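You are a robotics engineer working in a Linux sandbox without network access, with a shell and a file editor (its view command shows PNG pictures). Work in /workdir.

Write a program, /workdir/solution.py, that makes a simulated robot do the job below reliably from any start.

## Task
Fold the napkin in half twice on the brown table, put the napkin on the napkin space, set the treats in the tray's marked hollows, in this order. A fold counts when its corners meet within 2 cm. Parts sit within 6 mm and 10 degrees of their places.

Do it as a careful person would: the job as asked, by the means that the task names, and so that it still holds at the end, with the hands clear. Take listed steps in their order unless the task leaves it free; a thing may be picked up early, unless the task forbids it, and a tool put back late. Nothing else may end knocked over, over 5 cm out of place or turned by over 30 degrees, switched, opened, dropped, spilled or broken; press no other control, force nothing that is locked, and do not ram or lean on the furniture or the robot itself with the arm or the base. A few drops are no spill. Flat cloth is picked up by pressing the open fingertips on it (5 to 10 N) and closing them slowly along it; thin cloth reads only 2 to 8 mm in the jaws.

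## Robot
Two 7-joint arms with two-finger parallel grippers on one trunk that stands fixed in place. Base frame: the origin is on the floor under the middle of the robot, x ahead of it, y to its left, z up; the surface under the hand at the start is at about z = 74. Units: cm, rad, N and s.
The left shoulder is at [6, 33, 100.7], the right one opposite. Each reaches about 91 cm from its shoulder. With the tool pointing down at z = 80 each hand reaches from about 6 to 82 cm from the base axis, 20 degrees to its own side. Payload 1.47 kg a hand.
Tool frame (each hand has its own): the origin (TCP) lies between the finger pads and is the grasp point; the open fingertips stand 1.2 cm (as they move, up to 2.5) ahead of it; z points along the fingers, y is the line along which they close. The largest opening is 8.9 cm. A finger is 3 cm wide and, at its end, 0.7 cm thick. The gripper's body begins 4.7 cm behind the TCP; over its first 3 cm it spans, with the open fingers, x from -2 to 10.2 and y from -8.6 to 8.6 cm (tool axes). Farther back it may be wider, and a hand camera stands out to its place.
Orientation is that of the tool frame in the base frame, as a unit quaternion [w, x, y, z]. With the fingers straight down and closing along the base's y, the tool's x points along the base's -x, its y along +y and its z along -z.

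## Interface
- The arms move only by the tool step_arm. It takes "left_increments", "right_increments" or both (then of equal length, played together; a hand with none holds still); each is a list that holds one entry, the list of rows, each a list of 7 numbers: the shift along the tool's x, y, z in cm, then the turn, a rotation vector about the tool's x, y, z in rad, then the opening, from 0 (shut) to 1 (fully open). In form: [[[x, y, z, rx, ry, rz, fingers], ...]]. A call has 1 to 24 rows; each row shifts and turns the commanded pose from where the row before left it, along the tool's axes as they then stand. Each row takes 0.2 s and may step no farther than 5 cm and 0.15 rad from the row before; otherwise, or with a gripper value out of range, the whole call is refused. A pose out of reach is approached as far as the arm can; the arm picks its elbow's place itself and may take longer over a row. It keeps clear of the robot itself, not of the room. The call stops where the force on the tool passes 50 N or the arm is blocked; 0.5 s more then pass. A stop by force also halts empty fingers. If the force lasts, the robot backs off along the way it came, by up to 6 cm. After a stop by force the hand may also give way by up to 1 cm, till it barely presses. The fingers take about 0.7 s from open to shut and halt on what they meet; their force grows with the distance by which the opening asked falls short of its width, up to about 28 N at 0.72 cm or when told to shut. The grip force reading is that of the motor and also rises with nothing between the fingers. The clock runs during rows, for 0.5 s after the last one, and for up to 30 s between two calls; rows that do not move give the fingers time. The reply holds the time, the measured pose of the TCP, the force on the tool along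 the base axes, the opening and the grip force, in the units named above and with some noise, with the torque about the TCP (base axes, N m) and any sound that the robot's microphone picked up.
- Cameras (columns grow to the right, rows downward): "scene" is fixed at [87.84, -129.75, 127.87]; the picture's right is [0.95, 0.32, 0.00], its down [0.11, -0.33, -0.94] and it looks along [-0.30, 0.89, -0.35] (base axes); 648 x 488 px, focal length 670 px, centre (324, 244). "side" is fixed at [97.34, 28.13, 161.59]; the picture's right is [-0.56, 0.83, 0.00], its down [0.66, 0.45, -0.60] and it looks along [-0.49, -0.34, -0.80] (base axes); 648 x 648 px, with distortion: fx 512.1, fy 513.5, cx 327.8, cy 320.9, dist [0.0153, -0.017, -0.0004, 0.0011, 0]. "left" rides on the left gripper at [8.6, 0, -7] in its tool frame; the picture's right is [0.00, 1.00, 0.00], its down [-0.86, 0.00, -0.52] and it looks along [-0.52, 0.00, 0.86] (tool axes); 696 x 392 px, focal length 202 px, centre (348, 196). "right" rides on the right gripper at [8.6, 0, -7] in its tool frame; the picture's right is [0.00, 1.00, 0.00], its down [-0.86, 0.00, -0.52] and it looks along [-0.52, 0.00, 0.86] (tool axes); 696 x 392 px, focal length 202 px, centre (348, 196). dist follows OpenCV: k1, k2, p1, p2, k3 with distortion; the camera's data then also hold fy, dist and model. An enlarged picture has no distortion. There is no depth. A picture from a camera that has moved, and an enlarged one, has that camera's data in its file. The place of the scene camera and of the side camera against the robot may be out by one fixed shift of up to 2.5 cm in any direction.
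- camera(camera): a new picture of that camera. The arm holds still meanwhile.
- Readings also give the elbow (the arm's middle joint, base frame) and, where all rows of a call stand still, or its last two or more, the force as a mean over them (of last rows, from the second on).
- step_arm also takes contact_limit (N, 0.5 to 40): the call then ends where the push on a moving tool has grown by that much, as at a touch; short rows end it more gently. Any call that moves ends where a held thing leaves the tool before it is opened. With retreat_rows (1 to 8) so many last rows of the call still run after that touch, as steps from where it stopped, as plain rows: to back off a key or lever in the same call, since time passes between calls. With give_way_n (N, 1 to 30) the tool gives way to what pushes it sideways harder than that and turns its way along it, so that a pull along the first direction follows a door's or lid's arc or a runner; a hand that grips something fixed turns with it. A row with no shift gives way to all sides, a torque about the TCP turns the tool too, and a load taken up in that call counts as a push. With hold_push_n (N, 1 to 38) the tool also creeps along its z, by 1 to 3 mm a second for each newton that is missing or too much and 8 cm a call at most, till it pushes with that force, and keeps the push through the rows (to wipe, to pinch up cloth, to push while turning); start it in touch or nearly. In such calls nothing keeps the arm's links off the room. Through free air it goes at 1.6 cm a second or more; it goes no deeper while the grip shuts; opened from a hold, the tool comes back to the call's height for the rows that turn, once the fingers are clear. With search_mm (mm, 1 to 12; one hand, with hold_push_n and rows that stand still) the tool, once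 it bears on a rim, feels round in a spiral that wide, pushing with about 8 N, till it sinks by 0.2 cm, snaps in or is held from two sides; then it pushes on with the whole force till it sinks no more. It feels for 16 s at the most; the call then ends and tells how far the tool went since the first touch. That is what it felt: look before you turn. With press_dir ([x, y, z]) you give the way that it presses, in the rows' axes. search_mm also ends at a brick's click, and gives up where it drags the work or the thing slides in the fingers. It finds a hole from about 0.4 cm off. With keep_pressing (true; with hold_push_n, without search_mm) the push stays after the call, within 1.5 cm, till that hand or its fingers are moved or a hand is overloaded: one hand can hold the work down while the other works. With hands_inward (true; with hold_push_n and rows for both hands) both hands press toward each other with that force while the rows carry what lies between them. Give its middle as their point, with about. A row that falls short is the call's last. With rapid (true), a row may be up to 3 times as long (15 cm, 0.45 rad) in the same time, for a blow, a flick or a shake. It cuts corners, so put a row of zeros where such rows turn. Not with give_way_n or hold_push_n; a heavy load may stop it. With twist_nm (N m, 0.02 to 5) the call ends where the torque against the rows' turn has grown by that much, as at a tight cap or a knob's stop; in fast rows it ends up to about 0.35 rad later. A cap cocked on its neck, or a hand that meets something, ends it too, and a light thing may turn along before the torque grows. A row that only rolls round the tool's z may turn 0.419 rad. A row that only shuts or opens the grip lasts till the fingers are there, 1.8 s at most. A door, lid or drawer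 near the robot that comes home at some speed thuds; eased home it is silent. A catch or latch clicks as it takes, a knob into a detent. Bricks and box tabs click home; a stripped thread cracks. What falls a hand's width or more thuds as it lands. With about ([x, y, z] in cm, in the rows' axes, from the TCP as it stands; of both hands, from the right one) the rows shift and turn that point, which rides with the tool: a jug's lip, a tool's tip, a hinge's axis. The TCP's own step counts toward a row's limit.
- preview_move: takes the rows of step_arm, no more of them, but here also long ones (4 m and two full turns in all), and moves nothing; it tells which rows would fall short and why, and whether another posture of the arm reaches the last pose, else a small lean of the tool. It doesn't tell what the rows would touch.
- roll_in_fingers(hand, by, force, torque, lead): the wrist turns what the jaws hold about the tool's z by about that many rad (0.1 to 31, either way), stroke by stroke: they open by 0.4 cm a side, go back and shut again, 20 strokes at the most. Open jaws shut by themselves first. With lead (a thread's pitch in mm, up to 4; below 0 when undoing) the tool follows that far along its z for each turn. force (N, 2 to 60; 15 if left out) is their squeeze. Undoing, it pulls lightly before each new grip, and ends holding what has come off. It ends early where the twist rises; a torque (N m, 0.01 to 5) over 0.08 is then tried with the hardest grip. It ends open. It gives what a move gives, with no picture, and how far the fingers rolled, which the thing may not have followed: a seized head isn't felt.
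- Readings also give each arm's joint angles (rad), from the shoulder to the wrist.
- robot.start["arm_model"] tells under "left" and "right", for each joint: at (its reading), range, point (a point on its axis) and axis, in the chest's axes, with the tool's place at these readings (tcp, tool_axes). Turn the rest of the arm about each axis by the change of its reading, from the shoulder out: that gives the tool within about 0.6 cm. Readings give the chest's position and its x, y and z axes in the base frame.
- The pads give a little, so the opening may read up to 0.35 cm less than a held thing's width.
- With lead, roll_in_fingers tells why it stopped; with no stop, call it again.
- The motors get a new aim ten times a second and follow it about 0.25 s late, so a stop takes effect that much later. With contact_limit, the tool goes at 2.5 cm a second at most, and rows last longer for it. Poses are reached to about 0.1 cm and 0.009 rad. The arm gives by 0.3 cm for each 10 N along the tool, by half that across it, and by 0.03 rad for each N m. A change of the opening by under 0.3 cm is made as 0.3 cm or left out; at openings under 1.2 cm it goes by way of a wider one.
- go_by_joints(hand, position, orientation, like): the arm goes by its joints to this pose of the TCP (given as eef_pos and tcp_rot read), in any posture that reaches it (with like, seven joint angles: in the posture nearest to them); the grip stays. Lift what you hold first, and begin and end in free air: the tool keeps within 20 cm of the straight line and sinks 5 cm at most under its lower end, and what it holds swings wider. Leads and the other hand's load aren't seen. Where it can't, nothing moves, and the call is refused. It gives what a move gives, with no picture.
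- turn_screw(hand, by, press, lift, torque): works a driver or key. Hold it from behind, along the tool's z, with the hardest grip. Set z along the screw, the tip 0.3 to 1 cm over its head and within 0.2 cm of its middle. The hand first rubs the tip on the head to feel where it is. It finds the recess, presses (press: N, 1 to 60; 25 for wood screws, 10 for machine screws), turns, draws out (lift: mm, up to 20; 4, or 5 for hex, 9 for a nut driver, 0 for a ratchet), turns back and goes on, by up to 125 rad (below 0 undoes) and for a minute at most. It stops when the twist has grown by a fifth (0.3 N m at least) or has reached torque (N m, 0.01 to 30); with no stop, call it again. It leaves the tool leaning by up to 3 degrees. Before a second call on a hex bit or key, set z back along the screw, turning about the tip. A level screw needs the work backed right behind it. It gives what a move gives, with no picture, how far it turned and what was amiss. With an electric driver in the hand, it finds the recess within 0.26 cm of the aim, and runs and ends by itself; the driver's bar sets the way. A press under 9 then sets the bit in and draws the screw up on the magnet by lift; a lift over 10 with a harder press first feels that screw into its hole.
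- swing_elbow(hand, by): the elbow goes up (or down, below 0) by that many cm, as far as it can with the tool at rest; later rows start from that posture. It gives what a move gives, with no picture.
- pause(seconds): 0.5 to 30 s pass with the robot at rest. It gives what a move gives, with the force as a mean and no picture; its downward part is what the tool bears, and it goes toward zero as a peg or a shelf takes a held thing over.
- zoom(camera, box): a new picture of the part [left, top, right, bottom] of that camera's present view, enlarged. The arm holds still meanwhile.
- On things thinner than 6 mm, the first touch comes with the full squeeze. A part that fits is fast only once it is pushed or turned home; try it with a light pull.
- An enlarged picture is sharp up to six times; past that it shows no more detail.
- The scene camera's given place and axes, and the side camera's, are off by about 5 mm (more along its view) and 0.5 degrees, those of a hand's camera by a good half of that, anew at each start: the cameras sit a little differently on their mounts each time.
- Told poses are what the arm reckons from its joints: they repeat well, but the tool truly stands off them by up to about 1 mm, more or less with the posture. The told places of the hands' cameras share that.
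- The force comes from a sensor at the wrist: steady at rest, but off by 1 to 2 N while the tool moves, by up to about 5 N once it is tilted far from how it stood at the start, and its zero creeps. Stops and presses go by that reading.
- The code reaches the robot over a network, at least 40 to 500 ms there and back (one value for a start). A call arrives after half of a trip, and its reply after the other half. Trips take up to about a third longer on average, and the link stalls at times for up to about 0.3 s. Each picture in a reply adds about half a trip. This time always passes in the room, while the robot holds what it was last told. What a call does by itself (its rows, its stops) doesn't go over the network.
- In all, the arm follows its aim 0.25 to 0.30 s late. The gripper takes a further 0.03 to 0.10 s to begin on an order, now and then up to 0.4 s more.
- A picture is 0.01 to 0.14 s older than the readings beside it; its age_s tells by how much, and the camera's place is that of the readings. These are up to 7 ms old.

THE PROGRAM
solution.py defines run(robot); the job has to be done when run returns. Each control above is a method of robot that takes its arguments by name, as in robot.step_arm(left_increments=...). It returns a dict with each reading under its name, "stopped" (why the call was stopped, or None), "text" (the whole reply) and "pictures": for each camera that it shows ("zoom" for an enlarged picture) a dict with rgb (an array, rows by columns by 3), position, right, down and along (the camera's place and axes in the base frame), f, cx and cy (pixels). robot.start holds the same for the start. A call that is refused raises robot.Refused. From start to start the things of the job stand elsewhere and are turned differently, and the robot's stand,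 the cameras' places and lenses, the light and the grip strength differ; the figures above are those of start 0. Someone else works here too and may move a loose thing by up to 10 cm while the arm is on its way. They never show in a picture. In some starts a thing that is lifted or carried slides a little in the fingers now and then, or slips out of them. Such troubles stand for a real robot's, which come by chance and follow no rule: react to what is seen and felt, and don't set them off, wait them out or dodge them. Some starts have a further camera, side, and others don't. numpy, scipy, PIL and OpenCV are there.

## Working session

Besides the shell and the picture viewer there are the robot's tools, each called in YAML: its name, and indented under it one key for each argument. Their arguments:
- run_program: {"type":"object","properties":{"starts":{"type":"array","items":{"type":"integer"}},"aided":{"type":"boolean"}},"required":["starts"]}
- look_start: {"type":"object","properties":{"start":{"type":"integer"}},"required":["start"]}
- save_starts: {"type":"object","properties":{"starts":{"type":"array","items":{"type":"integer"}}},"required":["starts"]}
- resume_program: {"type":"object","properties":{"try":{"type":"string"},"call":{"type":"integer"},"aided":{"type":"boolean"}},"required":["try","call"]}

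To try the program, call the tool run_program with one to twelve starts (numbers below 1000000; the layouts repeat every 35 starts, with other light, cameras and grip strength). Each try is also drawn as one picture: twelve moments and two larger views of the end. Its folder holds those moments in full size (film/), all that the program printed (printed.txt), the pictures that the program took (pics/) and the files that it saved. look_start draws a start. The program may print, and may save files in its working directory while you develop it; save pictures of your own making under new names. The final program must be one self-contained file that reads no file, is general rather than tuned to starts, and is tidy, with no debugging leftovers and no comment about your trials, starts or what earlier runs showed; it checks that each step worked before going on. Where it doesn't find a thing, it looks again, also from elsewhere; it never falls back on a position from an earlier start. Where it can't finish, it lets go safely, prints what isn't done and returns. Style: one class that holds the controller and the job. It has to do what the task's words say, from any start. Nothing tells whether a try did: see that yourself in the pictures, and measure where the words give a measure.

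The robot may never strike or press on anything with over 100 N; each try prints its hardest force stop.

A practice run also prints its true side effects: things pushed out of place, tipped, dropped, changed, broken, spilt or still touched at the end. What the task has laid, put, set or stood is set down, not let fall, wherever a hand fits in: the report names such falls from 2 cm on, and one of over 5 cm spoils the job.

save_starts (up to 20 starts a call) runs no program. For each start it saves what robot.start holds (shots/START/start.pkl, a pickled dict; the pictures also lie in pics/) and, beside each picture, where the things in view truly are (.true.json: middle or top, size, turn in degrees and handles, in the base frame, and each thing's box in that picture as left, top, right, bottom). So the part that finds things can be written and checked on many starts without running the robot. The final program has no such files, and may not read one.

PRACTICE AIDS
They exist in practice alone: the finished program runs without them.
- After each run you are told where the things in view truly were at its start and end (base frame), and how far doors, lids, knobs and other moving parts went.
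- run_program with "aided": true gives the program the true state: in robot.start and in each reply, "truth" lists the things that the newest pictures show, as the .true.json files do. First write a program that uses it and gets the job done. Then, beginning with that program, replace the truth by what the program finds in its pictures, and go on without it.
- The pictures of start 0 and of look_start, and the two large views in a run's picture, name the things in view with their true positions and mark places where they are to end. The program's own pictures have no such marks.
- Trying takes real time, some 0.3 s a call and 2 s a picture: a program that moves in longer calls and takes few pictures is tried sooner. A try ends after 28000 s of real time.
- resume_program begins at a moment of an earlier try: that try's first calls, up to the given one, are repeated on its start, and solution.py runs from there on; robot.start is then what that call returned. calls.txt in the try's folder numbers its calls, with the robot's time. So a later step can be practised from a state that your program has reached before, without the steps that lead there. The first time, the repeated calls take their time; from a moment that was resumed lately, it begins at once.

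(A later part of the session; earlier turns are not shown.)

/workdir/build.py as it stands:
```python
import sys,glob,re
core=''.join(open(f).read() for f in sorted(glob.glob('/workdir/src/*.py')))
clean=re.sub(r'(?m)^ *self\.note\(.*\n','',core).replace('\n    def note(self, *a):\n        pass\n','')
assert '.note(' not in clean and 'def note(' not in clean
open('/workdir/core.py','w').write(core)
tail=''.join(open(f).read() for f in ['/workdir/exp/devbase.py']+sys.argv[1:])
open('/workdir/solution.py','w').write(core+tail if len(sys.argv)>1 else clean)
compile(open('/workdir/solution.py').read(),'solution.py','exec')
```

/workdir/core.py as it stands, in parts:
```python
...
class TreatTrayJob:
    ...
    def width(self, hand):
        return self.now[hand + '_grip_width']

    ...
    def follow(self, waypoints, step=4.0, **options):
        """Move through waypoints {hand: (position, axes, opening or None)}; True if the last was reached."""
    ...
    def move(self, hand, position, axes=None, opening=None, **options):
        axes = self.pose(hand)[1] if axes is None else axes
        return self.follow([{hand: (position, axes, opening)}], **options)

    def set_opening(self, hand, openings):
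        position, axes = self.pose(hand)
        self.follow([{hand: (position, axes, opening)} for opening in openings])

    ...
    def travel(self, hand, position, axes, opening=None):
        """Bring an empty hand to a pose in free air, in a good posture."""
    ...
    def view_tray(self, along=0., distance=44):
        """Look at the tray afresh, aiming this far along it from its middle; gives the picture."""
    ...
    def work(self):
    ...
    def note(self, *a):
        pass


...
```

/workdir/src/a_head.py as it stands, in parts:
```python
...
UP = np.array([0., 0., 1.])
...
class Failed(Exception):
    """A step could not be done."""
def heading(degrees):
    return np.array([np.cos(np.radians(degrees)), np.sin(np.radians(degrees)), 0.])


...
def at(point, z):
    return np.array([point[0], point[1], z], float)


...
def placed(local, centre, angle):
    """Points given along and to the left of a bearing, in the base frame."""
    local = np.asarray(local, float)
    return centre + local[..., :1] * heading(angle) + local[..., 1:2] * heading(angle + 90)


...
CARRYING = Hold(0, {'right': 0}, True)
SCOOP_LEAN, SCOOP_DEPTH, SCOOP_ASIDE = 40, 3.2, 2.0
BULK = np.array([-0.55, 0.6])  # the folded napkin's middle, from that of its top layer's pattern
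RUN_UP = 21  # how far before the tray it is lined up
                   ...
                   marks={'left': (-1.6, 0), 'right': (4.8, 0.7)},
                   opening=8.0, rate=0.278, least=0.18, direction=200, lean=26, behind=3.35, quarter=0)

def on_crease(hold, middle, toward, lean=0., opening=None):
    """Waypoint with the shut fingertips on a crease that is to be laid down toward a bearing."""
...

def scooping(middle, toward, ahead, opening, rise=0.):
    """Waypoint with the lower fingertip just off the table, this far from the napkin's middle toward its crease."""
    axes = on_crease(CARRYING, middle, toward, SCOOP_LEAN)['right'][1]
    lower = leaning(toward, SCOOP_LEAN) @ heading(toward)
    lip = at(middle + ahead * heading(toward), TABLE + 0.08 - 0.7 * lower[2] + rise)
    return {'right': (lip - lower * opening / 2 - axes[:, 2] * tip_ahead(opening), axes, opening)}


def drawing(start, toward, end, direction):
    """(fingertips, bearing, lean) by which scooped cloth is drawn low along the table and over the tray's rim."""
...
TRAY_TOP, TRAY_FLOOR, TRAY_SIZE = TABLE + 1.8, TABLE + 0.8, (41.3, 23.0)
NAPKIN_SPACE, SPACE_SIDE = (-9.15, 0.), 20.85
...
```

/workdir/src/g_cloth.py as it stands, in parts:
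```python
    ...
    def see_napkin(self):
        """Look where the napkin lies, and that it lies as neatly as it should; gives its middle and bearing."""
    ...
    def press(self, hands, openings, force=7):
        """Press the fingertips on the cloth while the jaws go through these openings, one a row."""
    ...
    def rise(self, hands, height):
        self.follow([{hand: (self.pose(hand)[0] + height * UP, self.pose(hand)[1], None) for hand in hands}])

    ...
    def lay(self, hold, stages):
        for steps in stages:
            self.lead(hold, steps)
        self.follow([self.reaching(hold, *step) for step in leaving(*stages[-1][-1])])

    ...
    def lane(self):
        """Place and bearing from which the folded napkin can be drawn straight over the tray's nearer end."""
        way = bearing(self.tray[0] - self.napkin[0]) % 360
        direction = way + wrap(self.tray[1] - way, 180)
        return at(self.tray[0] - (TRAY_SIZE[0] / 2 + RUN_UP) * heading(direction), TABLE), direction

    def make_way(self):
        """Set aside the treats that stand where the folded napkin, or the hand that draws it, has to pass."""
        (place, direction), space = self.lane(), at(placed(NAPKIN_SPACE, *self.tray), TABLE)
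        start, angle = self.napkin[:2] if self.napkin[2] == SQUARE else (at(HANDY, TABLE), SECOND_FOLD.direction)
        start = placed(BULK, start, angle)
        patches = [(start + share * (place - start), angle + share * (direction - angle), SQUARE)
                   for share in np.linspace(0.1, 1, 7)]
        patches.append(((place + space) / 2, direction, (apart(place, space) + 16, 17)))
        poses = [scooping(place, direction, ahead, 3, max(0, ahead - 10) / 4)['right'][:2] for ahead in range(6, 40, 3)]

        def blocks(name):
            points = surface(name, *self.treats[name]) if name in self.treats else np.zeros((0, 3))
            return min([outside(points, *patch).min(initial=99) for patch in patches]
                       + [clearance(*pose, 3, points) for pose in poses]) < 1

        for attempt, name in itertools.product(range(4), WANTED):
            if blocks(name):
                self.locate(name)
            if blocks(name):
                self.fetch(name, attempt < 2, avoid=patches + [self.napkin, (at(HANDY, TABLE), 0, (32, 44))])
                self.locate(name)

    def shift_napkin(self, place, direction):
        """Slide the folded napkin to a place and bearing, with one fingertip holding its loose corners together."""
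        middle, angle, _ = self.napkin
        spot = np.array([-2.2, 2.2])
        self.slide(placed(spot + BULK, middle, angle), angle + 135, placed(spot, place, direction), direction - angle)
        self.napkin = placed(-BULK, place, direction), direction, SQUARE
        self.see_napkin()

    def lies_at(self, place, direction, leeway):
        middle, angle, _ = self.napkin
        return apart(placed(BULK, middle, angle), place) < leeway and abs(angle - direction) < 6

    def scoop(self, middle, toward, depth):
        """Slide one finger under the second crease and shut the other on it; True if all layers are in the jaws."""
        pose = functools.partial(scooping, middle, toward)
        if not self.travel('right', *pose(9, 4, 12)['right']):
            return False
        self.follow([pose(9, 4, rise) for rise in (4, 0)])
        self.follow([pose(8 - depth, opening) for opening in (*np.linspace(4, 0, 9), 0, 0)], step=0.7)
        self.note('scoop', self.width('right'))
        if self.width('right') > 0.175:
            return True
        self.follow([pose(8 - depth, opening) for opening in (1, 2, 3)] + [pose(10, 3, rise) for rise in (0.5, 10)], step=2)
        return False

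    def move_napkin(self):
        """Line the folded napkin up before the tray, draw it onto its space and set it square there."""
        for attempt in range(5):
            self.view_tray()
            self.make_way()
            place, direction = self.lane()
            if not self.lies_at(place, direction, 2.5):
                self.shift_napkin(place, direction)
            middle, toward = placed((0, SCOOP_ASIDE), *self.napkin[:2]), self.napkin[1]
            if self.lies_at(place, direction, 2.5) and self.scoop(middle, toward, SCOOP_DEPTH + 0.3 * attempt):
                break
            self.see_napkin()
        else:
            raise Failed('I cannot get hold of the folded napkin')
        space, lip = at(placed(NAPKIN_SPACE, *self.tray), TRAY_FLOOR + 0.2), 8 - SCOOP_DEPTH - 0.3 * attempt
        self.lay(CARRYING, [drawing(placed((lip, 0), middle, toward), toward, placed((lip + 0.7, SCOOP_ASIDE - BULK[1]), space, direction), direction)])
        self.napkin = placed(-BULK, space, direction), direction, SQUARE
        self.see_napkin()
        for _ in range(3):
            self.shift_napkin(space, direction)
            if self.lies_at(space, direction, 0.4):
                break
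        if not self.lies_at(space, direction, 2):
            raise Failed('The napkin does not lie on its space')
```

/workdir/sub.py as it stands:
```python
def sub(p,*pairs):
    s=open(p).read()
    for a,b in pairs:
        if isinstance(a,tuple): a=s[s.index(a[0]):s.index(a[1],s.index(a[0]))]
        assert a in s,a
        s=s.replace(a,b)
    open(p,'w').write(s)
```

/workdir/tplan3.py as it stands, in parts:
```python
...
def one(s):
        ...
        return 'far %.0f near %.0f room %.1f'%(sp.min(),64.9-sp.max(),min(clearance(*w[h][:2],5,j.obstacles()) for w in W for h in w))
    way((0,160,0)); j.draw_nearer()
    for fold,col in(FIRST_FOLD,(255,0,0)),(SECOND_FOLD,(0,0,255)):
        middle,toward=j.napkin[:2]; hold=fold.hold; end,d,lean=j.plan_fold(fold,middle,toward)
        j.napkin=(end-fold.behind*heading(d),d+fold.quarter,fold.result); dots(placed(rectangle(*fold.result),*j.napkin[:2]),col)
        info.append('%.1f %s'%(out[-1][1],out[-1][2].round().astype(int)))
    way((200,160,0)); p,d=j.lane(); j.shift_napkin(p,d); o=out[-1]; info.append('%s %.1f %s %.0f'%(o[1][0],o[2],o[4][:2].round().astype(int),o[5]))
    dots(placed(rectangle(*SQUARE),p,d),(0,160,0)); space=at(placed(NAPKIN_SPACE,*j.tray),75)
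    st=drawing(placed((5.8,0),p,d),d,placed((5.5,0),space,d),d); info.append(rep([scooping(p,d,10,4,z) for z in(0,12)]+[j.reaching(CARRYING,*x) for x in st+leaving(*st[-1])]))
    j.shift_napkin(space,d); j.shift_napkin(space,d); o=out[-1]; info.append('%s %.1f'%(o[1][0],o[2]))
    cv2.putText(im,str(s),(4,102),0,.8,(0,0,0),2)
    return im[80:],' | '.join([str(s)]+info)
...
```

View /workdir/v/m.png

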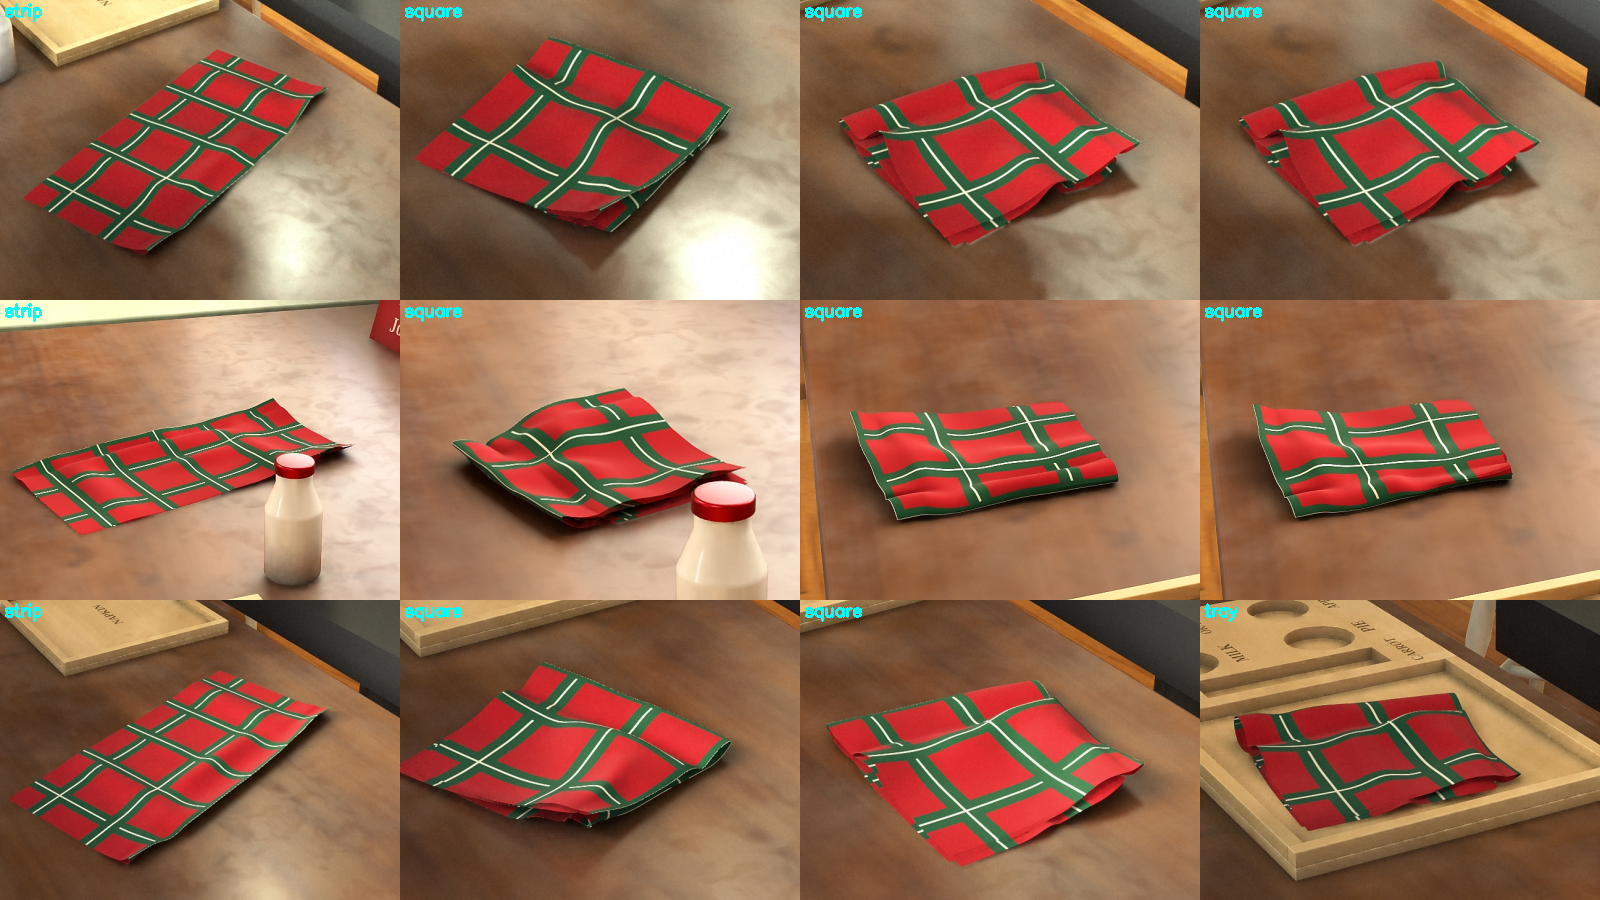

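```bash
cd /workdir
cat > /tmp/e.py <<'E'
from sub import sub
sub('src/a_head.py',("SCOOP_LEAN, SCOOP_DEPTH, SCOOP_ASIDE = 40, 3.2, 2.0","SCOOP_LEAN = 40\nBITE = np.array([4.8, 3.0])  # where the folded napkin is taken hold of"),("rate=0.278","rate=0.42"))
sub('src/g_cloth.py',
("spot = np.array([-2.2, 2.2])","spot = np.array([-5.0, 1.2])"),("angle + 135, placed(spot","angle + 90, placed(spot"),
(("    def scoop(self","        space, lip ="),'''    def scoop(self, bite, toward):
        """Slide one finger under the second crease and shut the other on it; True if all layers are in the jaws."""
        pose = functools.partial(scooping, bite, toward)
        if not self.travel('right', *pose(4.2, 4, 12)['right']):
            return False
        self.follow([pose(4.2, 4, rise) for rise in (4, 0)])
        self.follow([pose(0, opening) for opening in (*np.linspace(4, 0, 9), 0, 0)], step=0.7)
        self.note('scoop', self.width('right'))
        if self.width('right') > 0.175:
            return True
        self.follow([pose(0, opening) for opening in (1, 2, 3)] + [pose(5.2, 3, rise) for rise in (0.5, 10)], step=2)
        return False

    def nip(self, bite, toward):
        """Gather a second crease that lies too flat to be scooped, from above; True if all layers are in the jaws."""
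        position, axes, _ = on_crease(CARRYING, bite + 0.6 * heading(toward) + 1.2 * UP, toward)['right']
        if self.travel('right', position + 4 * UP, axes, 6) and self.move('right', position, step=1.5):
            self.press(['right'], np.r_[6, 6, 6, np.linspace(6, 0, 13), 0])
            self.note('scoop', self.width('right'), 'nip')
            if self.width('right') > 0.175:
                return True
            self.set_opening('right', np.linspace(1.2, 4, 5))
        self.rise(['right'], 6)
        return False

    def move_napkin(self):
        """Line the folded napkin up before the tray, draw it onto its space and set it square there."""
        for take_hold in self.scoop, self.nip, self.scoop, self.nip, self.nip:
            self.view_tray()
            self.make_way()
            place, direction = self.lane()
            if not self.lies_at(place, direction, 2.5):
                self.shift_napkin(place, direction)
            bite, toward = placed(BITE, *self.napkin[:2]), self.napkin[1]
            if self.lies_at(place, direction, 2.5) and take_hold(bite, toward):
                break
            self.see_napkin()
        else:
            raise Failed('I cannot get hold of the folded napkin')
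'''),
(("        space, lip =","        self.napkin = placed(-BULK, space"),'''        space = at(placed(NAPKIN_SPACE, *self.tray), TRAY_FLOOR + 0.2)
        self.lay(CARRYING, [drawing(bite, toward, placed(BITE - BULK, space, direction), direction)])
'''))
sub('src/g_cloth.py',("poses = [scooping(place, direction, ahead, 3, max(0, ahead - 10) / 4)['right'][:2] for ahead in range(6, 40, 3)]",
"bite = placed(BITE - BULK, place, direction)\n        poses = [scooping(bite, direction, ahead, 3, min(max(0, ahead - 4), 2))['right'][:2] for ahead in range(0, 36, 3)]"))
sub('src/a_head.py',("def scooping(middle, toward, ahead, opening, rise=0.):","def scooping(bite, toward, ahead, opening, rise=0.):"),
("this far from the napkin's middle toward its crease.","this far ahead of where it is to take hold."),
("axes = on_crease(CARRYING, middle, toward, SCOOP_LEAN)","axes = on_crease(CARRYING, bite, toward, SCOOP_LEAN)"),
("lip = at(middle + ahead","lip = at(bite + ahead"),("BULK = np.array([-0.55, 0.6])","BULK = np.array([-0.7, 0.7])"))
E
python /tmp/e.py; cat > exp/as.py <<'E'
@guarded
def run(j):
    k=j.start_no//35%2
    if k: j.scoop=j.nip
    j.note('VAR',['scoop','nip'][k])
    j.set_treats=lambda:0; j.withdraw=lambda h:0
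    j.work()
E
python build.py exp/job.py exp/as.py; sed -i 's/scooping(p,d,10,4,z)/scooping(placed(BITE-BULK,p,d),d,4,4,z)/' tplan3.py; python tplan3.py | cut -d'|' -f1,2,4- | grep -E '\*| l |room [0-2]|near (1|20|21)'; python -c "
for k in range(76,78): print(k%2,[35*k+l for l in ([9,15,21,4,22,0],[9,15,13,3,20,19])[k-76]])"
```

```text
1 | pie*1 | 0.2 [ 46   9 201  23] | r 0.2 [-2  8] 63 | far 21 near 33 room 5.2 | r 0.3
2 | milk*1 | 0.2 [ 48  12 200  22] | r 0.2 [-13  12] 67 | far 24 near 26 room 5.5 | r 0.3
5 | 1.8 [ 57  25 107  13] | l 0.9 [-2 13] 71 | far 16 near 39 room 5.7 | r 0.3
6 | pie*1 | 0.2 [ 47   9 201  24] | r 0.2 [-15  11] 73 | far 27 near 30 room 4.8 | r 0.4
8 | 2.4 [ 46  30 114  18] | l 0.9 [-17  13] 72 | far 22 near 29 room 9.4 | r 0.3
10 | pie*1 | 0.2 [ 47  10 201  24] | r 0.2 [2 4] 60 | far 20 near 35 room 4.5 | r 0.3
11 | pie*1 | 0.2 [ 46   9 201  24] | r 0.2 [-10  10] 71 | far 24 near 33 room 6.0 | r 0.3
12 | 20.9 [ 48  35 108   1] | l 0.8 [-8 18] 89 | far 13 near 33 room 9.8 | r 0.2
15 | milk*1 | 0.2 [ 46   8 200  24] | r 0.2 [-23  -9] 77 | far 30 near 22 room 1.3 | r 0.4
21 | carrot*1 | 0.6 [ 44  12 204  11] | l 0.9 [-1 12] 63 | far 18 near 35 room 4.5 | r 0.4
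24 | 12.6 [ 52  32 104  -2] | l 0.9 [-4 17] 92 | far 11 near 40 room 6.2 | r 0.3
25 | 2.7 [ 45  34 112   8] | l 0.9 [-18  14] 79 | far 21 near 29 room 8.0 | r 0.3
27 | milk*1 | 0.2 [ 46   9 201  24] | r 0.2 [-11   6] 71 | far 27 near 32 room 4.5 | r 0.3
31 | carrot*1 | 0.2 [ 47   9 201  24] | r 0.2 [-10  -1] 66 | far 31 near 29 room 5.8 | r 0.4
0 [2669, 2675, 2681, 2664, 2682, 2660]
1 [2704, 2710, 2708, 2698, 2715, 2714]
```

```bash
cd /workdir; ls; wc -l src/*.py solution.py; cat exp/as.py; cat cs.py
```

```text
__pycache__
al.py
ana.py
build.py
cl.py
core.py
corr.py
counter.txt
cs.py
data.py
dev.py
draw.py
exp
fw.py
kin.py
means.py
modes.py
mont.py
mounts.pkl
offs.py
pics
pin.py
prep.py
rec.py
rec2.py
rec3.py
reg.py
runs
sc.py
short.sh
shots
solution.py
src
src_v1
stage.py
start0
stats.py
sub.py
t1.py
t10.py
t11.py
t12.py
t13.py
t14.py
t15.py
t16.py
t2.py
t3.py
t4.py
t5.py
t6.py
t7.py
t8.py
t9.py
tab.py
tools_truth.py
tplan.py
tplan2.py
tplan3.py
tv.py
v
views.py
   293 src/a_head.py
   131 src/b_motion.py
    68 src/c_camera.py
    58 src/d_napkin_vision.py
   123 src/e_thing_vision.py
    57 src/f_survey.py
   270 src/g_cloth.py
   311 src/h_treats.py
    32 src/i_job.py
  1437 solution.py
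  2780 total
@guarded
def run(j):
    k=j.start_no//35%2
    if k: j.scoop=j.nip
    j.note('VAR',['scoop','nip'][k])
    j.set_treats=lambda:0; j.withdraw=lambda h:0
    j.work()
import sys,glob,re,numpy as np
np.set_printoptions(precision=1,suppress=True,linewidth=220,floatmode='fixed',sign=' ')
for p in sys.argv[1:]:
  for r in sorted(glob.glob(f'runs/{p}*')):
    t=open(r+'/log.txt').read(); st=int(r.split('start')[1])
    print(r[5:],'L%d'%(st%35),re.findall(r' VAR (.*)',t)[0][:20],['/'.join(w) for w in re.findall(r'pinch \(\(left ([\d.]+)\) \(right ([\d.]+)\)\)',t)],re.findall(r' scoop (.*)',t),[x for x in re.findall(r' plan (\S+ \[.*\])',t) if float(x.split()[0])>1],t.count('STOPPED'),t.count('SHORT'))
    last=None
    for tag,g,al,ac,z,top,ctr in re.findall(r'CLOTH (\S+) gap ([\d.]+) along \[(.*?)\] across \[(.*?)\] z \[(.*?)\] top (\S+) .*? ctr \[(.*?)\]',t):
        al,ac,z,ctr=(np.array(x.split(),float) for x in(al,ac,z,ctr))
        if tag=='strip': print('  strip',np.array([al[0]-al[3],al[1]-al[2],ac[0]-ac[3],ac[1]-ac[2]]),'z%.1f'%z.max())
        if tag in('square','tray'):
            v=np.r_[al-al.mean(),ac-ac.mean()]
            if last is None or np.abs(v-last).max()>.15: print('  %-6s %.1f'%(tag,float(g)),v[:4],v[4:],'mean',np.array([al.mean(),ac.mean()]),'ctr',ctr[:2],'top',top[:4])
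            last=v
```

run_program:
  starts: [2669,2675,2681,2664,2682,2660,2704,2710,2708,2698,2715,2714]
  aided: true

```text
start 2669: the program ran to its end; ended at 211 s after 96 calls; force stops 0; side effects: none; picture: runs/067_start2669/film.png
truly, at the start (base frame, cm): napkin middle [44.9, 19.4, 74.2], its own corners [[28.7, 34.8, 74.0], [29.0, 3.7, 74.0], [60.9, 3.6, 74.1], [60.6, 35.5, 74.0]], 100% lying open; brown table top [61.0, -5.0, 74.0], turned -90.0 degrees; napkin space top [40.6, -24.9, 74.8], turned -90.0 degrees; wooden treat tray middle [40.6, -34.0, 74.9], turned -90.0 degrees; small milk bottle middle [58.3, -16.3, 79.2], turned -78.0 degrees; mince pie middle [67.8, -21.0, 75.4], turned -178.0 degrees; small orange middle [61.1, -39.9, 76.2], turned 114.0 degrees; small apple middle [58.9, -31.1, 76.4], turned -89.0 degrees; carrot middle [68.6, -6.7, 75.1], turned 22.0 degrees
truly, at the end (base frame, cm): napkin middle [40.9, -24.7, 75.2], its own corners [[47.7, -17.2, 74.8], [47.4, -17.8, 74.9], [46.9, -16.8, 74.8], [48.1, -18.0, 75.3]], 21% lying open; brown table top [61.0, -5.0, 74.0], turned -90.0 degrees; napkin space top [40.6, -24.9, 74.8], turned -90.0 degrees; wooden treat tray middle [40.6, -34.0, 74.9], turned -90.0 degrees; small milk bottle middle [58.3, -16.3, 79.2], turned -78.0 degrees; mince pie middle [67.8, -21.0, 75.4], turned -178.0 degrees; small orange middle [61.1, -39.9, 76.2], turned 114.0 degrees; small apple middle [58.9, -31.1, 76.4], turned -89.0 degrees; carrot middle [68.6, -6.7, 75.1], turned 22.0 degrees
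The napkin lies folded on its space and all treats sit in their hollows.

start 2675: the program ran to its end; ended at 189 s after 95 calls; force stops 0; side effects: none; picture: runs/067_start2675/film.png
truly, at the start (base frame, cm): napkin middle [39.1, 6.9, 74.2], its own corners [[22.5, 21.9, 74.0], [23.6, -9.2, 74.0], [55.5, -8.5, 74.1], [54.4, 23.4, 74.0]], 100% lying open; brown table top [56.0, -10.0, 74.0], turned -90.0 degrees; napkin space top [36.0, -37.2, 74.8], turned -83.0 degrees; wooden treat tray middle [37.1, -46.3, 74.9], turned -83.0 degrees; small milk bottle middle [46.3, -18.7, 79.2], turned 155.0 degrees; mince pie middle [57.1, -32.9, 75.4], turned 123.0 degrees; small orange middle [68.2, -50.3, 76.2], turned -140.0 degrees; small apple middle [69.5, -35.2, 76.4], turned -57.0 degrees; carrot middle [66.8, -19.1, 75.1], turned 7.0 degrees; blue greeting card middle [82.0, 2.0, 79.3], turned -81.0 degrees
truly, at the end (base frame, cm): napkin middle [31.3, -2.7, 75.0], its own corners [[37.8, 3.8, 74.1], [37.8, 3.4, 74.1], [38.3, 3.3, 74.0], [38.2, 3.5, 74.2]], 16% lying open; brown table top [56.0, -10.0, 74.0], turned -90.0 degrees; napkin space top [36.0, -37.2, 74.8], turned -83.0 degrees; wooden treat tray middle [37.1, -46.3, 74.9], turned -83.0 degrees; small milk bottle middle [50.3, -18.6, 79.2], turned 155.0 degrees; mince pie middle [57.1, -32.9, 75.4], turned 123.0 degrees; small orange middle [68.2, -50.3, 76.2], turned -140.0 degrees; small apple middle [69.5, -35.2, 76.4], turned -57.0 degrees; carrot middle [66.8, -19.1, 75.1], turned 7.0 degrees
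I do not see the napkin lie flat with its corners together. Not done: put it on the napkin space; set the treats in their hollows.

start 2681: the program ran to its end; ended at 255 s after 124 calls; force stops 0; side effects: none; picture: runs/067_start2681/film.png
truly, at the start (base frame, cm): napkin middle [58.4, 36.6, 74.2], its own corners [[37.9, 45.6, 74.0], [48.7, 16.4, 74.0], [78.8, 27.1, 74.1], [67.8, 57.1, 74.0]], 100% lying open; brown table top [71.0, 10.0, 74.0], turned -90.0 degrees; napkin space top [48.3, -30.0, 74.8], turned 87.0 degrees; wooden treat tray middle [48.8, -20.9, 74.9], turned 87.0 degrees; small milk bottle middle [73.5, -41.7, 79.2], turned -170.0 degrees; mince pie middle [70.3, -4.6, 75.4], turned -76.0 degrees; small orange middle [89.9, -20.7, 76.2], turned 149.0 degrees; small apple middle [72.2, -14.3, 76.4], turned 92.0 degrees; carrot middle [62.0, 7.8, 75.1], turned -27.0 degrees
truly, at the end (base frame, cm): napkin middle [48.4, -30.0, 75.2], its own corners [[56.0, -22.9, 74.8], [55.8, -22.9, 74.8], [56.1, -23.3, 74.8], [56.1, -23.3, 74.9]], 22% lying open; brown table top [71.0, 10.0, 74.0], turned -90.0 degrees; napkin space top [48.3, -30.0, 74.8], turned 87.0 degrees; wooden treat tray middle [48.8, -20.9, 74.9], turned 87.0 degrees; small milk bottle middle [73.5, -41.7, 79.2], turned -170.0 degrees; mince pie middle [70.3, -4.6, 75.4], turned -76.0 degrees; small orange middle [89.9, -20.7, 76.2], turned 149.0 degrees; small apple middle [72.2, -14.3, 76.4], turned 92.0 degrees; carrot middle [69.2, 7.8, 75.1], turned -26.0 degrees
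The napkin lies folded on its space and all treats sit in their hollows.

start 2664: the program ran to its end; ended at 234 s after 97 calls; force stops 0; side effects: none; picture: runs/067_start2664/film.png
truly, at the start (base frame, cm): napkin middle [47.6, 19.6, 74.2], its own corners [[37.3, 39.5, 74.0], [27.4, 10.0, 74.0], [57.5, -0.6, 74.1], [67.8, 29.7, 74.0]], 100% lying open; brown table top [61.0, -5.0, 74.0], turned -90.0 degrees; napkin space top [41.6, -18.1, 74.8], turned -90.0 degrees; wooden treat tray middle [41.6, -27.2, 74.9], turned -90.0 degrees; small milk bottle middle [67.2, -25.6, 79.2], turned 177.0 degrees; mince pie middle [73.5, -44.5, 75.4], turned 123.0 degrees; small orange middle [60.3, -48.5, 76.2], turned 57.0 degrees; small apple middle [58.7, -37.7, 76.4], turned -168.0 degrees; carrot middle [69.2, -11.0, 75.1], turned 17.0 degrees
truly, at the end (base frame, cm): napkin middle [41.7, -17.7, 75.2], its own corners [[48.6, -10.0, 74.8], [48.3, -9.8, 74.8], [48.8, -10.6, 74.8], [49.0, -11.2, 75.0]], 21% lying open; brown table top [61.0, -5.0, 74.0], turned -90.0 degrees; napkin space top [41.6, -18.1, 74.8], turned -90.0 degrees; wooden treat tray middle [41.6, -27.2, 74.9], turned -90.0 degrees; small milk bottle middle [67.2, -25.6, 79.2], turned 177.0 degrees; mince pie middle [73.5, -44.5, 75.4], turned 123.0 degrees; small orange middle [60.3, -48.5, 76.2], turned 57.0 degrees; small apple middle [58.7, -37.7, 76.4], turned -168.0 degrees; carrot middle [69.2, -11.0, 75.1], turned 17.0 degrees
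The napkin lies folded on its space and all treats sit in their hollows.

start 2682: the program ran to its end; ended at 232 s after 96 calls; force stops 0; side effects: none; picture: runs/067_start2682/film.png
truly, at the start (base frame, cm): napkin middle [52.0, 27.6, 74.2], its own corners [[34.3, 41.3, 74.0], [37.7, 10.4, 74.0], [69.6, 13.5, 74.1], [66.0, 45.2, 74.0]], 100% lying open; brown table top [61.0, 5.0, 74.0], turned -90.0 degrees; napkin space top [41.6, -8.6, 74.8], turned -88.0 degrees; wooden treat tray middle [41.9, -17.8, 74.9], turned -88.0 degrees; small milk bottle middle [55.6, -43.3, 79.2], turned -176.0 degrees; mince pie middle [72.7, 9.1, 75.4], turned -95.0 degrees; small orange middle [59.3, -10.7, 76.2], turned -115.0 degrees; small apple middle [69.3, -31.8, 76.4], turned -48.0 degrees; carrot middle [61.3, 0.8, 75.1], turned -35.0 degrees; white greeting card middle [87.0, -41.0, 79.3], turned -106.0 degrees
truly, at the end (base frame, cm): napkin middle [41.9, -8.8, 75.2], its own corners [[49.2, -1.3, 74.9], [48.8, -1.7, 74.9], [48.6, -1.7, 74.8], [48.7, -1.3, 74.9]], 22% lying open; brown table top [61.0, 5.0, 74.0], turned -90.0 degrees; napkin space top [41.6, -8.6, 74.8], turned -88.0 degrees; wooden treat tray middle [41.9, -17.8, 74.9], turned -88.0 degrees; small milk bottle middle [55.6, -43.3, 79.2], turned -176.0 degrees; mince pie middle [72.7, 9.1, 75.4], turned -95.0 degrees; small orange middle [59.3, -10.7, 76.2], turned -115.0 degrees; small apple middle [69.3, -31.8, 76.4], turned -48.0 degrees; carrot middle [61.3, 0.8, 75.1], turned -35.0 degrees
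The napkin lies folded on its space and all treats sit in their hollows.

start 2660: the program ran to its end; ended at 211 s after 104 calls; force stops 0; side effects: none; picture: runs/067_start2660/film.png
truly, at the start (base frame, cm): napkin middle [50.6, 17.4, 74.2], its own corners [[34.8, 33.2, 74.0], [34.2, 2.1, 74.0], [66.2, 1.1, 74.1], [66.8, 33.1, 74.0]], 100% lying open; brown table top [66.0, -5.0, 74.0], turned -90.0 degrees; napkin space top [47.1, -22.0, 74.8], turned -94.0 degrees; wooden treat tray middle [46.5, -31.1, 74.9], turned -94.0 degrees; small milk bottle middle [65.7, -58.3, 79.2], turned 145.0 degrees; mince pie middle [78.3, -30.0, 75.4], turned -69.0 degrees; small orange middle [68.8, -30.3, 76.2], turned 134.0 degrees; small apple middle [78.0, -13.7, 76.4], turned -91.0 degrees; carrot middle [64.8, -11.9, 75.1], turned 25.0 degrees
truly, at the end (base frame, cm): napkin middle [47.4, -21.9, 75.2], its own corners [[54.9, -15.9, 74.9], [54.7, -15.0, 74.9], [54.0, -14.8, 74.8], [54.8, -15.4, 75.1]], 21% lying open; brown table top [66.0, -5.0, 74.0], turned -90.0 degrees; napkin space top [47.1, -22.0, 74.8], turned -94.0 degrees; wooden treat tray middle [46.5, -31.1, 74.9], turned -94.0 degrees; small milk bottle middle [65.7, -58.3, 79.2], turned 145.0 degrees; mince pie middle [78.3, -30.0, 75.4], turned -69.0 degrees; small orange middle [68.8, -30.3, 76.2], turned 134.0 degrees; small apple middle [78.0, -13.7, 76.4], turned -91.0 degrees; carrot middle [64.8, -11.9, 75.1], turned 25.0 degrees
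The napkin lies folded on its space and all treats sit in their hollows.

start 2704: the program ran to its end; ended at 211 s after 96 calls; force stops 0; side effects: none; picture: runs/067_start2704/film.png
truly, at the start (base frame, cm): napkin middle [44.9, 19.4, 74.2], its own corners [[28.7, 34.8, 74.0], [29.0, 3.7, 74.0], [60.9, 3.6, 74.1], [60.6, 35.5, 74.0]], 100% lying open; brown table top [61.0, -5.0, 74.0], turned -90.0 degrees; napkin space top [40.6, -24.9, 74.8], turned -90.0 degrees; wooden treat tray middle [40.6, -34.0, 74.9], turned -90.0 degrees; small milk bottle middle [58.3, -16.3, 79.2], turned -78.0 degrees; mince pie middle [67.8, -21.0, 75.4], turned -178.0 degrees; small orange middle [61.1, -39.9, 76.2], turned 114.0 degrees; small apple middle [58.9, -31.1, 76.4], turned -89.0 degrees; carrot middle [68.6, -6.7, 75.1], turned 22.0 degrees
truly, at the end (base frame, cm): napkin middle [40.9, -24.7, 75.2], its own corners [[48.3, -17.6, 75.0], [48.3, -18.2, 74.8], [48.1, -17.9, 74.8], [47.8, -18.2, 75.0]], 19% lying open; brown table top [61.0, -5.0, 74.0], turned -90.0 degrees; napkin space top [40.6, -24.9, 74.8], turned -90.0 degrees; wooden treat tray middle [40.6, -34.0, 74.9], turned -90.0 degrees; small milk bottle middle [58.3, -16.3, 79.2], turned -78.0 degrees; mince pie middle [67.8, -21.0, 75.4], turned -178.0 degrees; small orange middle [61.1, -39.9, 76.2], turned 114.0 degrees; small apple middle [58.9, -31.1, 76.4], turned -89.0 degrees; carrot middle [68.6, -6.7, 75.1], turned 22.0 degrees
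The napkin lies folded on its space and all treats sit in their hollows.

start 2710: the program ran to its end; ended at 202 s after 95 calls; force stops 0; side effects: none; picture: runs/067_start2710/film.png
truly, at the start (base frame, cm): napkin middle [39.1, 6.9, 74.2], its own corners [[22.5, 21.9, 74.0], [23.6, -9.2, 74.0], [55.5, -8.5, 74.1], [54.4, 23.4, 74.0]], 100% lying open; brown table top [56.0, -10.0, 74.0], turned -90.0 degrees; napkin space top [36.0, -37.2, 74.8], turned -83.0 degrees; wooden treat tray middle [37.1, -46.3, 74.9], turned -83.0 degrees; small milk bottle middle [46.3, -18.7, 79.2], turned 155.0 degrees; mince pie middle [57.1, -32.9, 75.4], turned 123.0 degrees; small orange middle [68.2, -50.3, 76.2], turned -140.0 degrees; small apple middle [69.5, -35.2, 76.4], turned -57.0 degrees; carrot middle [66.8, -19.1, 75.1], turned 7.0 degrees; blue greeting card middle [82.0, 2.0, 79.3], turned -81.0 degrees; green greeting card middle [82.0, 18.0, 79.3], turned -96.0 degrees
truly, at the end (base frame, cm): napkin middle [31.6, -1.9, 75.0], its own corners [[37.9, 4.3, 74.1], [37.8, 4.2, 74.0], [37.8, 3.2, 74.0], [38.3, 4.0, 74.1]], 13% lying open; brown table top [56.0, -10.0, 74.0], turned -90.0 degrees; napkin space top [36.0, -37.2, 74.8], turned -83.0 degrees; wooden treat tray middle [37.1, -46.3, 74.9], turned -83.0 degrees; small milk bottle middle [50.4, -18.7, 79.2], turned 155.0 degrees; mince pie middle [57.1, -32.9, 75.4], turned 123.0 degrees; small orange middle [68.2, -50.3, 76.2], turned -140.0 degrees; small apple middle [69.5, -35.2, 76.4], turned -57.0 degrees; carrot middle [66.8, -19.1, 75.1], turned 7.0 degrees
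I do not see the napkin lie flat with its corners together. Not done: put it on the napkin space; set the treats in their hollows.

start 2708: the program ran to its end; ended at 187 s after 91 calls; force stops 0; side effects: none; picture: runs/067_start2708/film.png
truly, at the start (base frame, cm): napkin middle [45.9, 22.8, 74.2], its own corners [[30.1, 38.6, 74.0], [29.5, 7.5, 74.0], [61.5, 6.5, 74.1], [62.1, 38.5, 74.0]], 100% lying open; brown table top [61.0, 0.0, 74.0], turned -90.0 degrees; napkin space top [40.8, -21.6, 74.8], turned -90.0 degrees; wooden treat tray middle [40.9, -30.7, 74.9], turned -90.0 degrees; small milk bottle middle [57.3, -31.9, 79.2], turned -167.0 degrees; mince pie middle [74.8, -19.9, 75.4], turned 97.0 degrees; small orange middle [61.0, -40.3, 76.2], turned 40.0 degrees; small apple middle [59.8, -19.2, 76.4], turned -102.0 degrees; carrot middle [59.8, -5.9, 75.1], turned -30.0 degrees
truly, at the end (base frame, cm): napkin middle [41.2, -23.1, 75.3], its own corners [[49.2, -16.7, 74.8], [49.0, -17.4, 74.8], [48.3, -16.4, 74.8], [48.0, -17.0, 75.0]], 20% lying open; brown table top [61.0, 0.0, 74.0], turned -90.0 degrees; napkin space top [40.8, -21.6, 74.8], turned -90.0 degrees; wooden treat tray middle [40.9, -30.7, 74.9], turned -90.0 degrees; small milk bottle middle [57.3, -31.9, 79.2], turned -167.0 degrees; mince pie middle [74.8, -19.9, 75.4], turned 97.0 degrees; small orange middle [61.0, -40.3, 76.2], turned 40.0 degrees; small apple middle [59.8, -19.2, 76.4], turned -102.0 degrees; carrot middle [59.8, -5.9, 75.1], turned -30.0 degrees
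I do not see the napkin lie flat with its corners together. Not done: put it on the napkin space; set the treats in their hollows.

start 2698: the program ran to its end; ended at 233 s after 96 calls; force stops 0; side effects: none; picture: runs/067_start2698/film.png
truly, at the start (base frame, cm): napkin middle [44.7, 30.1, 74.2], its own corners [[27.3, 44.2, 74.0], [30.0, 13.2, 74.0], [61.9, 15.6, 74.1], [59.2, 47.4, 74.0]], 100% lying open; brown table top [61.0, 5.0, 74.0], turned -90.0 degrees; napkin space top [42.1, -15.2, 74.8], turned -92.0 degrees; wooden treat tray middle [41.8, -24.3, 74.9], turned -92.0 degrees; small milk bottle middle [68.8, -18.4, 79.2], turned 52.0 degrees; mince pie middle [59.8, -11.5, 75.4], turned -129.0 degrees; small orange middle [69.5, -33.1, 76.2], turned 64.0 degrees; small apple middle [73.4, 6.1, 76.4], turned -31.0 degrees; carrot middle [64.9, 1.6, 75.1], turned 8.0 degrees
truly, at the end (base frame, cm): napkin middle [42.7, -14.9, 75.3], its own corners [[50.0, -7.9, 74.8], [49.3, -7.7, 74.8], [48.2, -8.2, 74.8], [49.8, -8.5, 74.9]], 19% lying open; brown table top [61.0, 5.0, 74.0], turned -90.0 degrees; napkin space top [42.1, -15.2, 74.8], turned -92.0 degrees; wooden treat tray middle [41.8, -24.3, 74.9], turned -92.0 degrees; small milk bottle middle [68.8, -18.4, 79.2], turned 52.0 degrees; mince pie middle [59.8, -11.5, 75.4], turned -129.0 degrees; small orange middle [69.5, -33.1, 76.2], turned 64.0 degrees; small apple middle [73.4, 6.1, 76.4], turned -31.0 degrees; carrot middle [64.9, 1.6, 75.1], turned 8.0 degrees
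The napkin lies folded on its space and all treats sit in their hollows.

start 2715: the program ran to its end; ended at 229 s after 102 calls; force stops 0; side effects: none; picture: runs/067_start2715/film.png
truly, at the start (base frame, cm): napkin middle [47.2, 20.9, 74.2], its own corners [[31.4, 36.7, 74.0], [30.9, 5.6, 74.0], [62.8, 4.7, 74.1], [63.3, 36.6, 74.0]], 100% lying open; brown table top [56.0, 0.0, 74.0], turned -90.0 degrees; napkin space top [34.8, -19.0, 74.8], turned -86.0 degrees; wooden treat tray middle [35.4, -28.2, 74.9], turned -86.0 degrees; small milk bottle middle [68.1, -5.1, 79.2], turned 177.0 degrees; mince pie middle [59.0, -19.9, 75.4], turned -13.0 degrees; small orange middle [59.5, -40.3, 76.2], turned 180.0 degrees; small apple middle [55.2, -29.2, 76.4], turned 94.0 degrees; carrot middle [59.3, -8.2, 75.1], turned 8.0 degrees; blue greeting card middle [82.0, 12.0, 79.3], turned -81.0 degrees
truly, at the end (base frame, cm): napkin middle [35.1, -18.4, 75.3], its own corners [[41.7, -11.3, 74.9], [41.2, -11.0, 74.9], [41.1, -11.7, 74.8], [41.5, -11.6, 75.0]], 19% lying open; brown table top [56.0, 0.0, 74.0], turned -90.0 degrees; napkin space top [34.8, -19.0, 74.8], turned -86.0 degrees; wooden treat tray middle [35.4, -28.2, 74.9], turned -86.0 degrees; small milk bottle middle [68.1, -5.1, 79.2], turned 177.0 degrees; mince pie middle [59.0, -19.9, 75.4], turned -13.0 degrees; small orange middle [59.5, -40.3, 76.2], turned 180.0 degrees; small apple middle [55.2, -29.2, 76.4], turned 94.0 degrees; carrot middle [59.3, -8.2, 75.1], turned 8.0 degrees
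The napkin lies folded on its space and all treats sit in their hollows.

start 2714: the program ran to its end; ended at 192 s after 94 calls; force stops 0; side effects: none; picture: runs/067_start2714/film.png
truly, at the start (base frame, cm): napkin middle [50.7, 19.2, 74.2], its own corners [[36.7, 36.6, 74.0], [32.8, 5.7, 74.0], [64.5, 1.4, 74.1], [68.5, 33.1, 74.0]], 100% lying open; brown table top [66.0, -5.0, 74.0], turned -90.0 degrees; napkin space top [44.4, -23.8, 74.8], turned -89.0 degrees; wooden treat tray middle [44.5, -33.0, 74.9], turned -89.0 degrees; small milk bottle middle [76.9, -34.1, 79.2], turned 73.0 degrees; mince pie middle [61.7, -24.0, 75.4], turned 23.0 degrees; small orange middle [65.6, -55.6, 76.2], turned -86.0 degrees; small apple middle [75.4, -19.9, 76.4], turned 20.0 degrees; carrot middle [68.3, -8.2, 75.1], turned 3.0 degrees
truly, at the end (base frame, cm): napkin middle [44.0, -23.4, 75.2], its own corners [[51.1, -16.1, 74.9], [50.6, -16.1, 74.9], [50.9, -15.7, 74.8], [51.7, -16.9, 74.9]], 20% lying open; brown table top [66.0, -5.0, 74.0], turned -90.0 degrees; napkin space top [44.4, -23.8, 74.8], turned -89.0 degrees; wooden treat tray middle [44.5, -33.0, 74.9], turned -89.0 degrees; small milk bottle middle [76.9, -34.1, 79.2], turned 73.0 degrees; mince pie middle [61.7, -24.0, 75.4], turned 23.0 degrees; small orange middle [65.6, -55.6, 76.2], turned -86.0 degrees; small apple middle [75.4, -19.9, 76.4], turned 20.0 degrees; carrot middle [68.3, -8.2, 75.1], turned 3.0 degrees
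The napkin lies folded on its space and all treats sit in their hollows.
```

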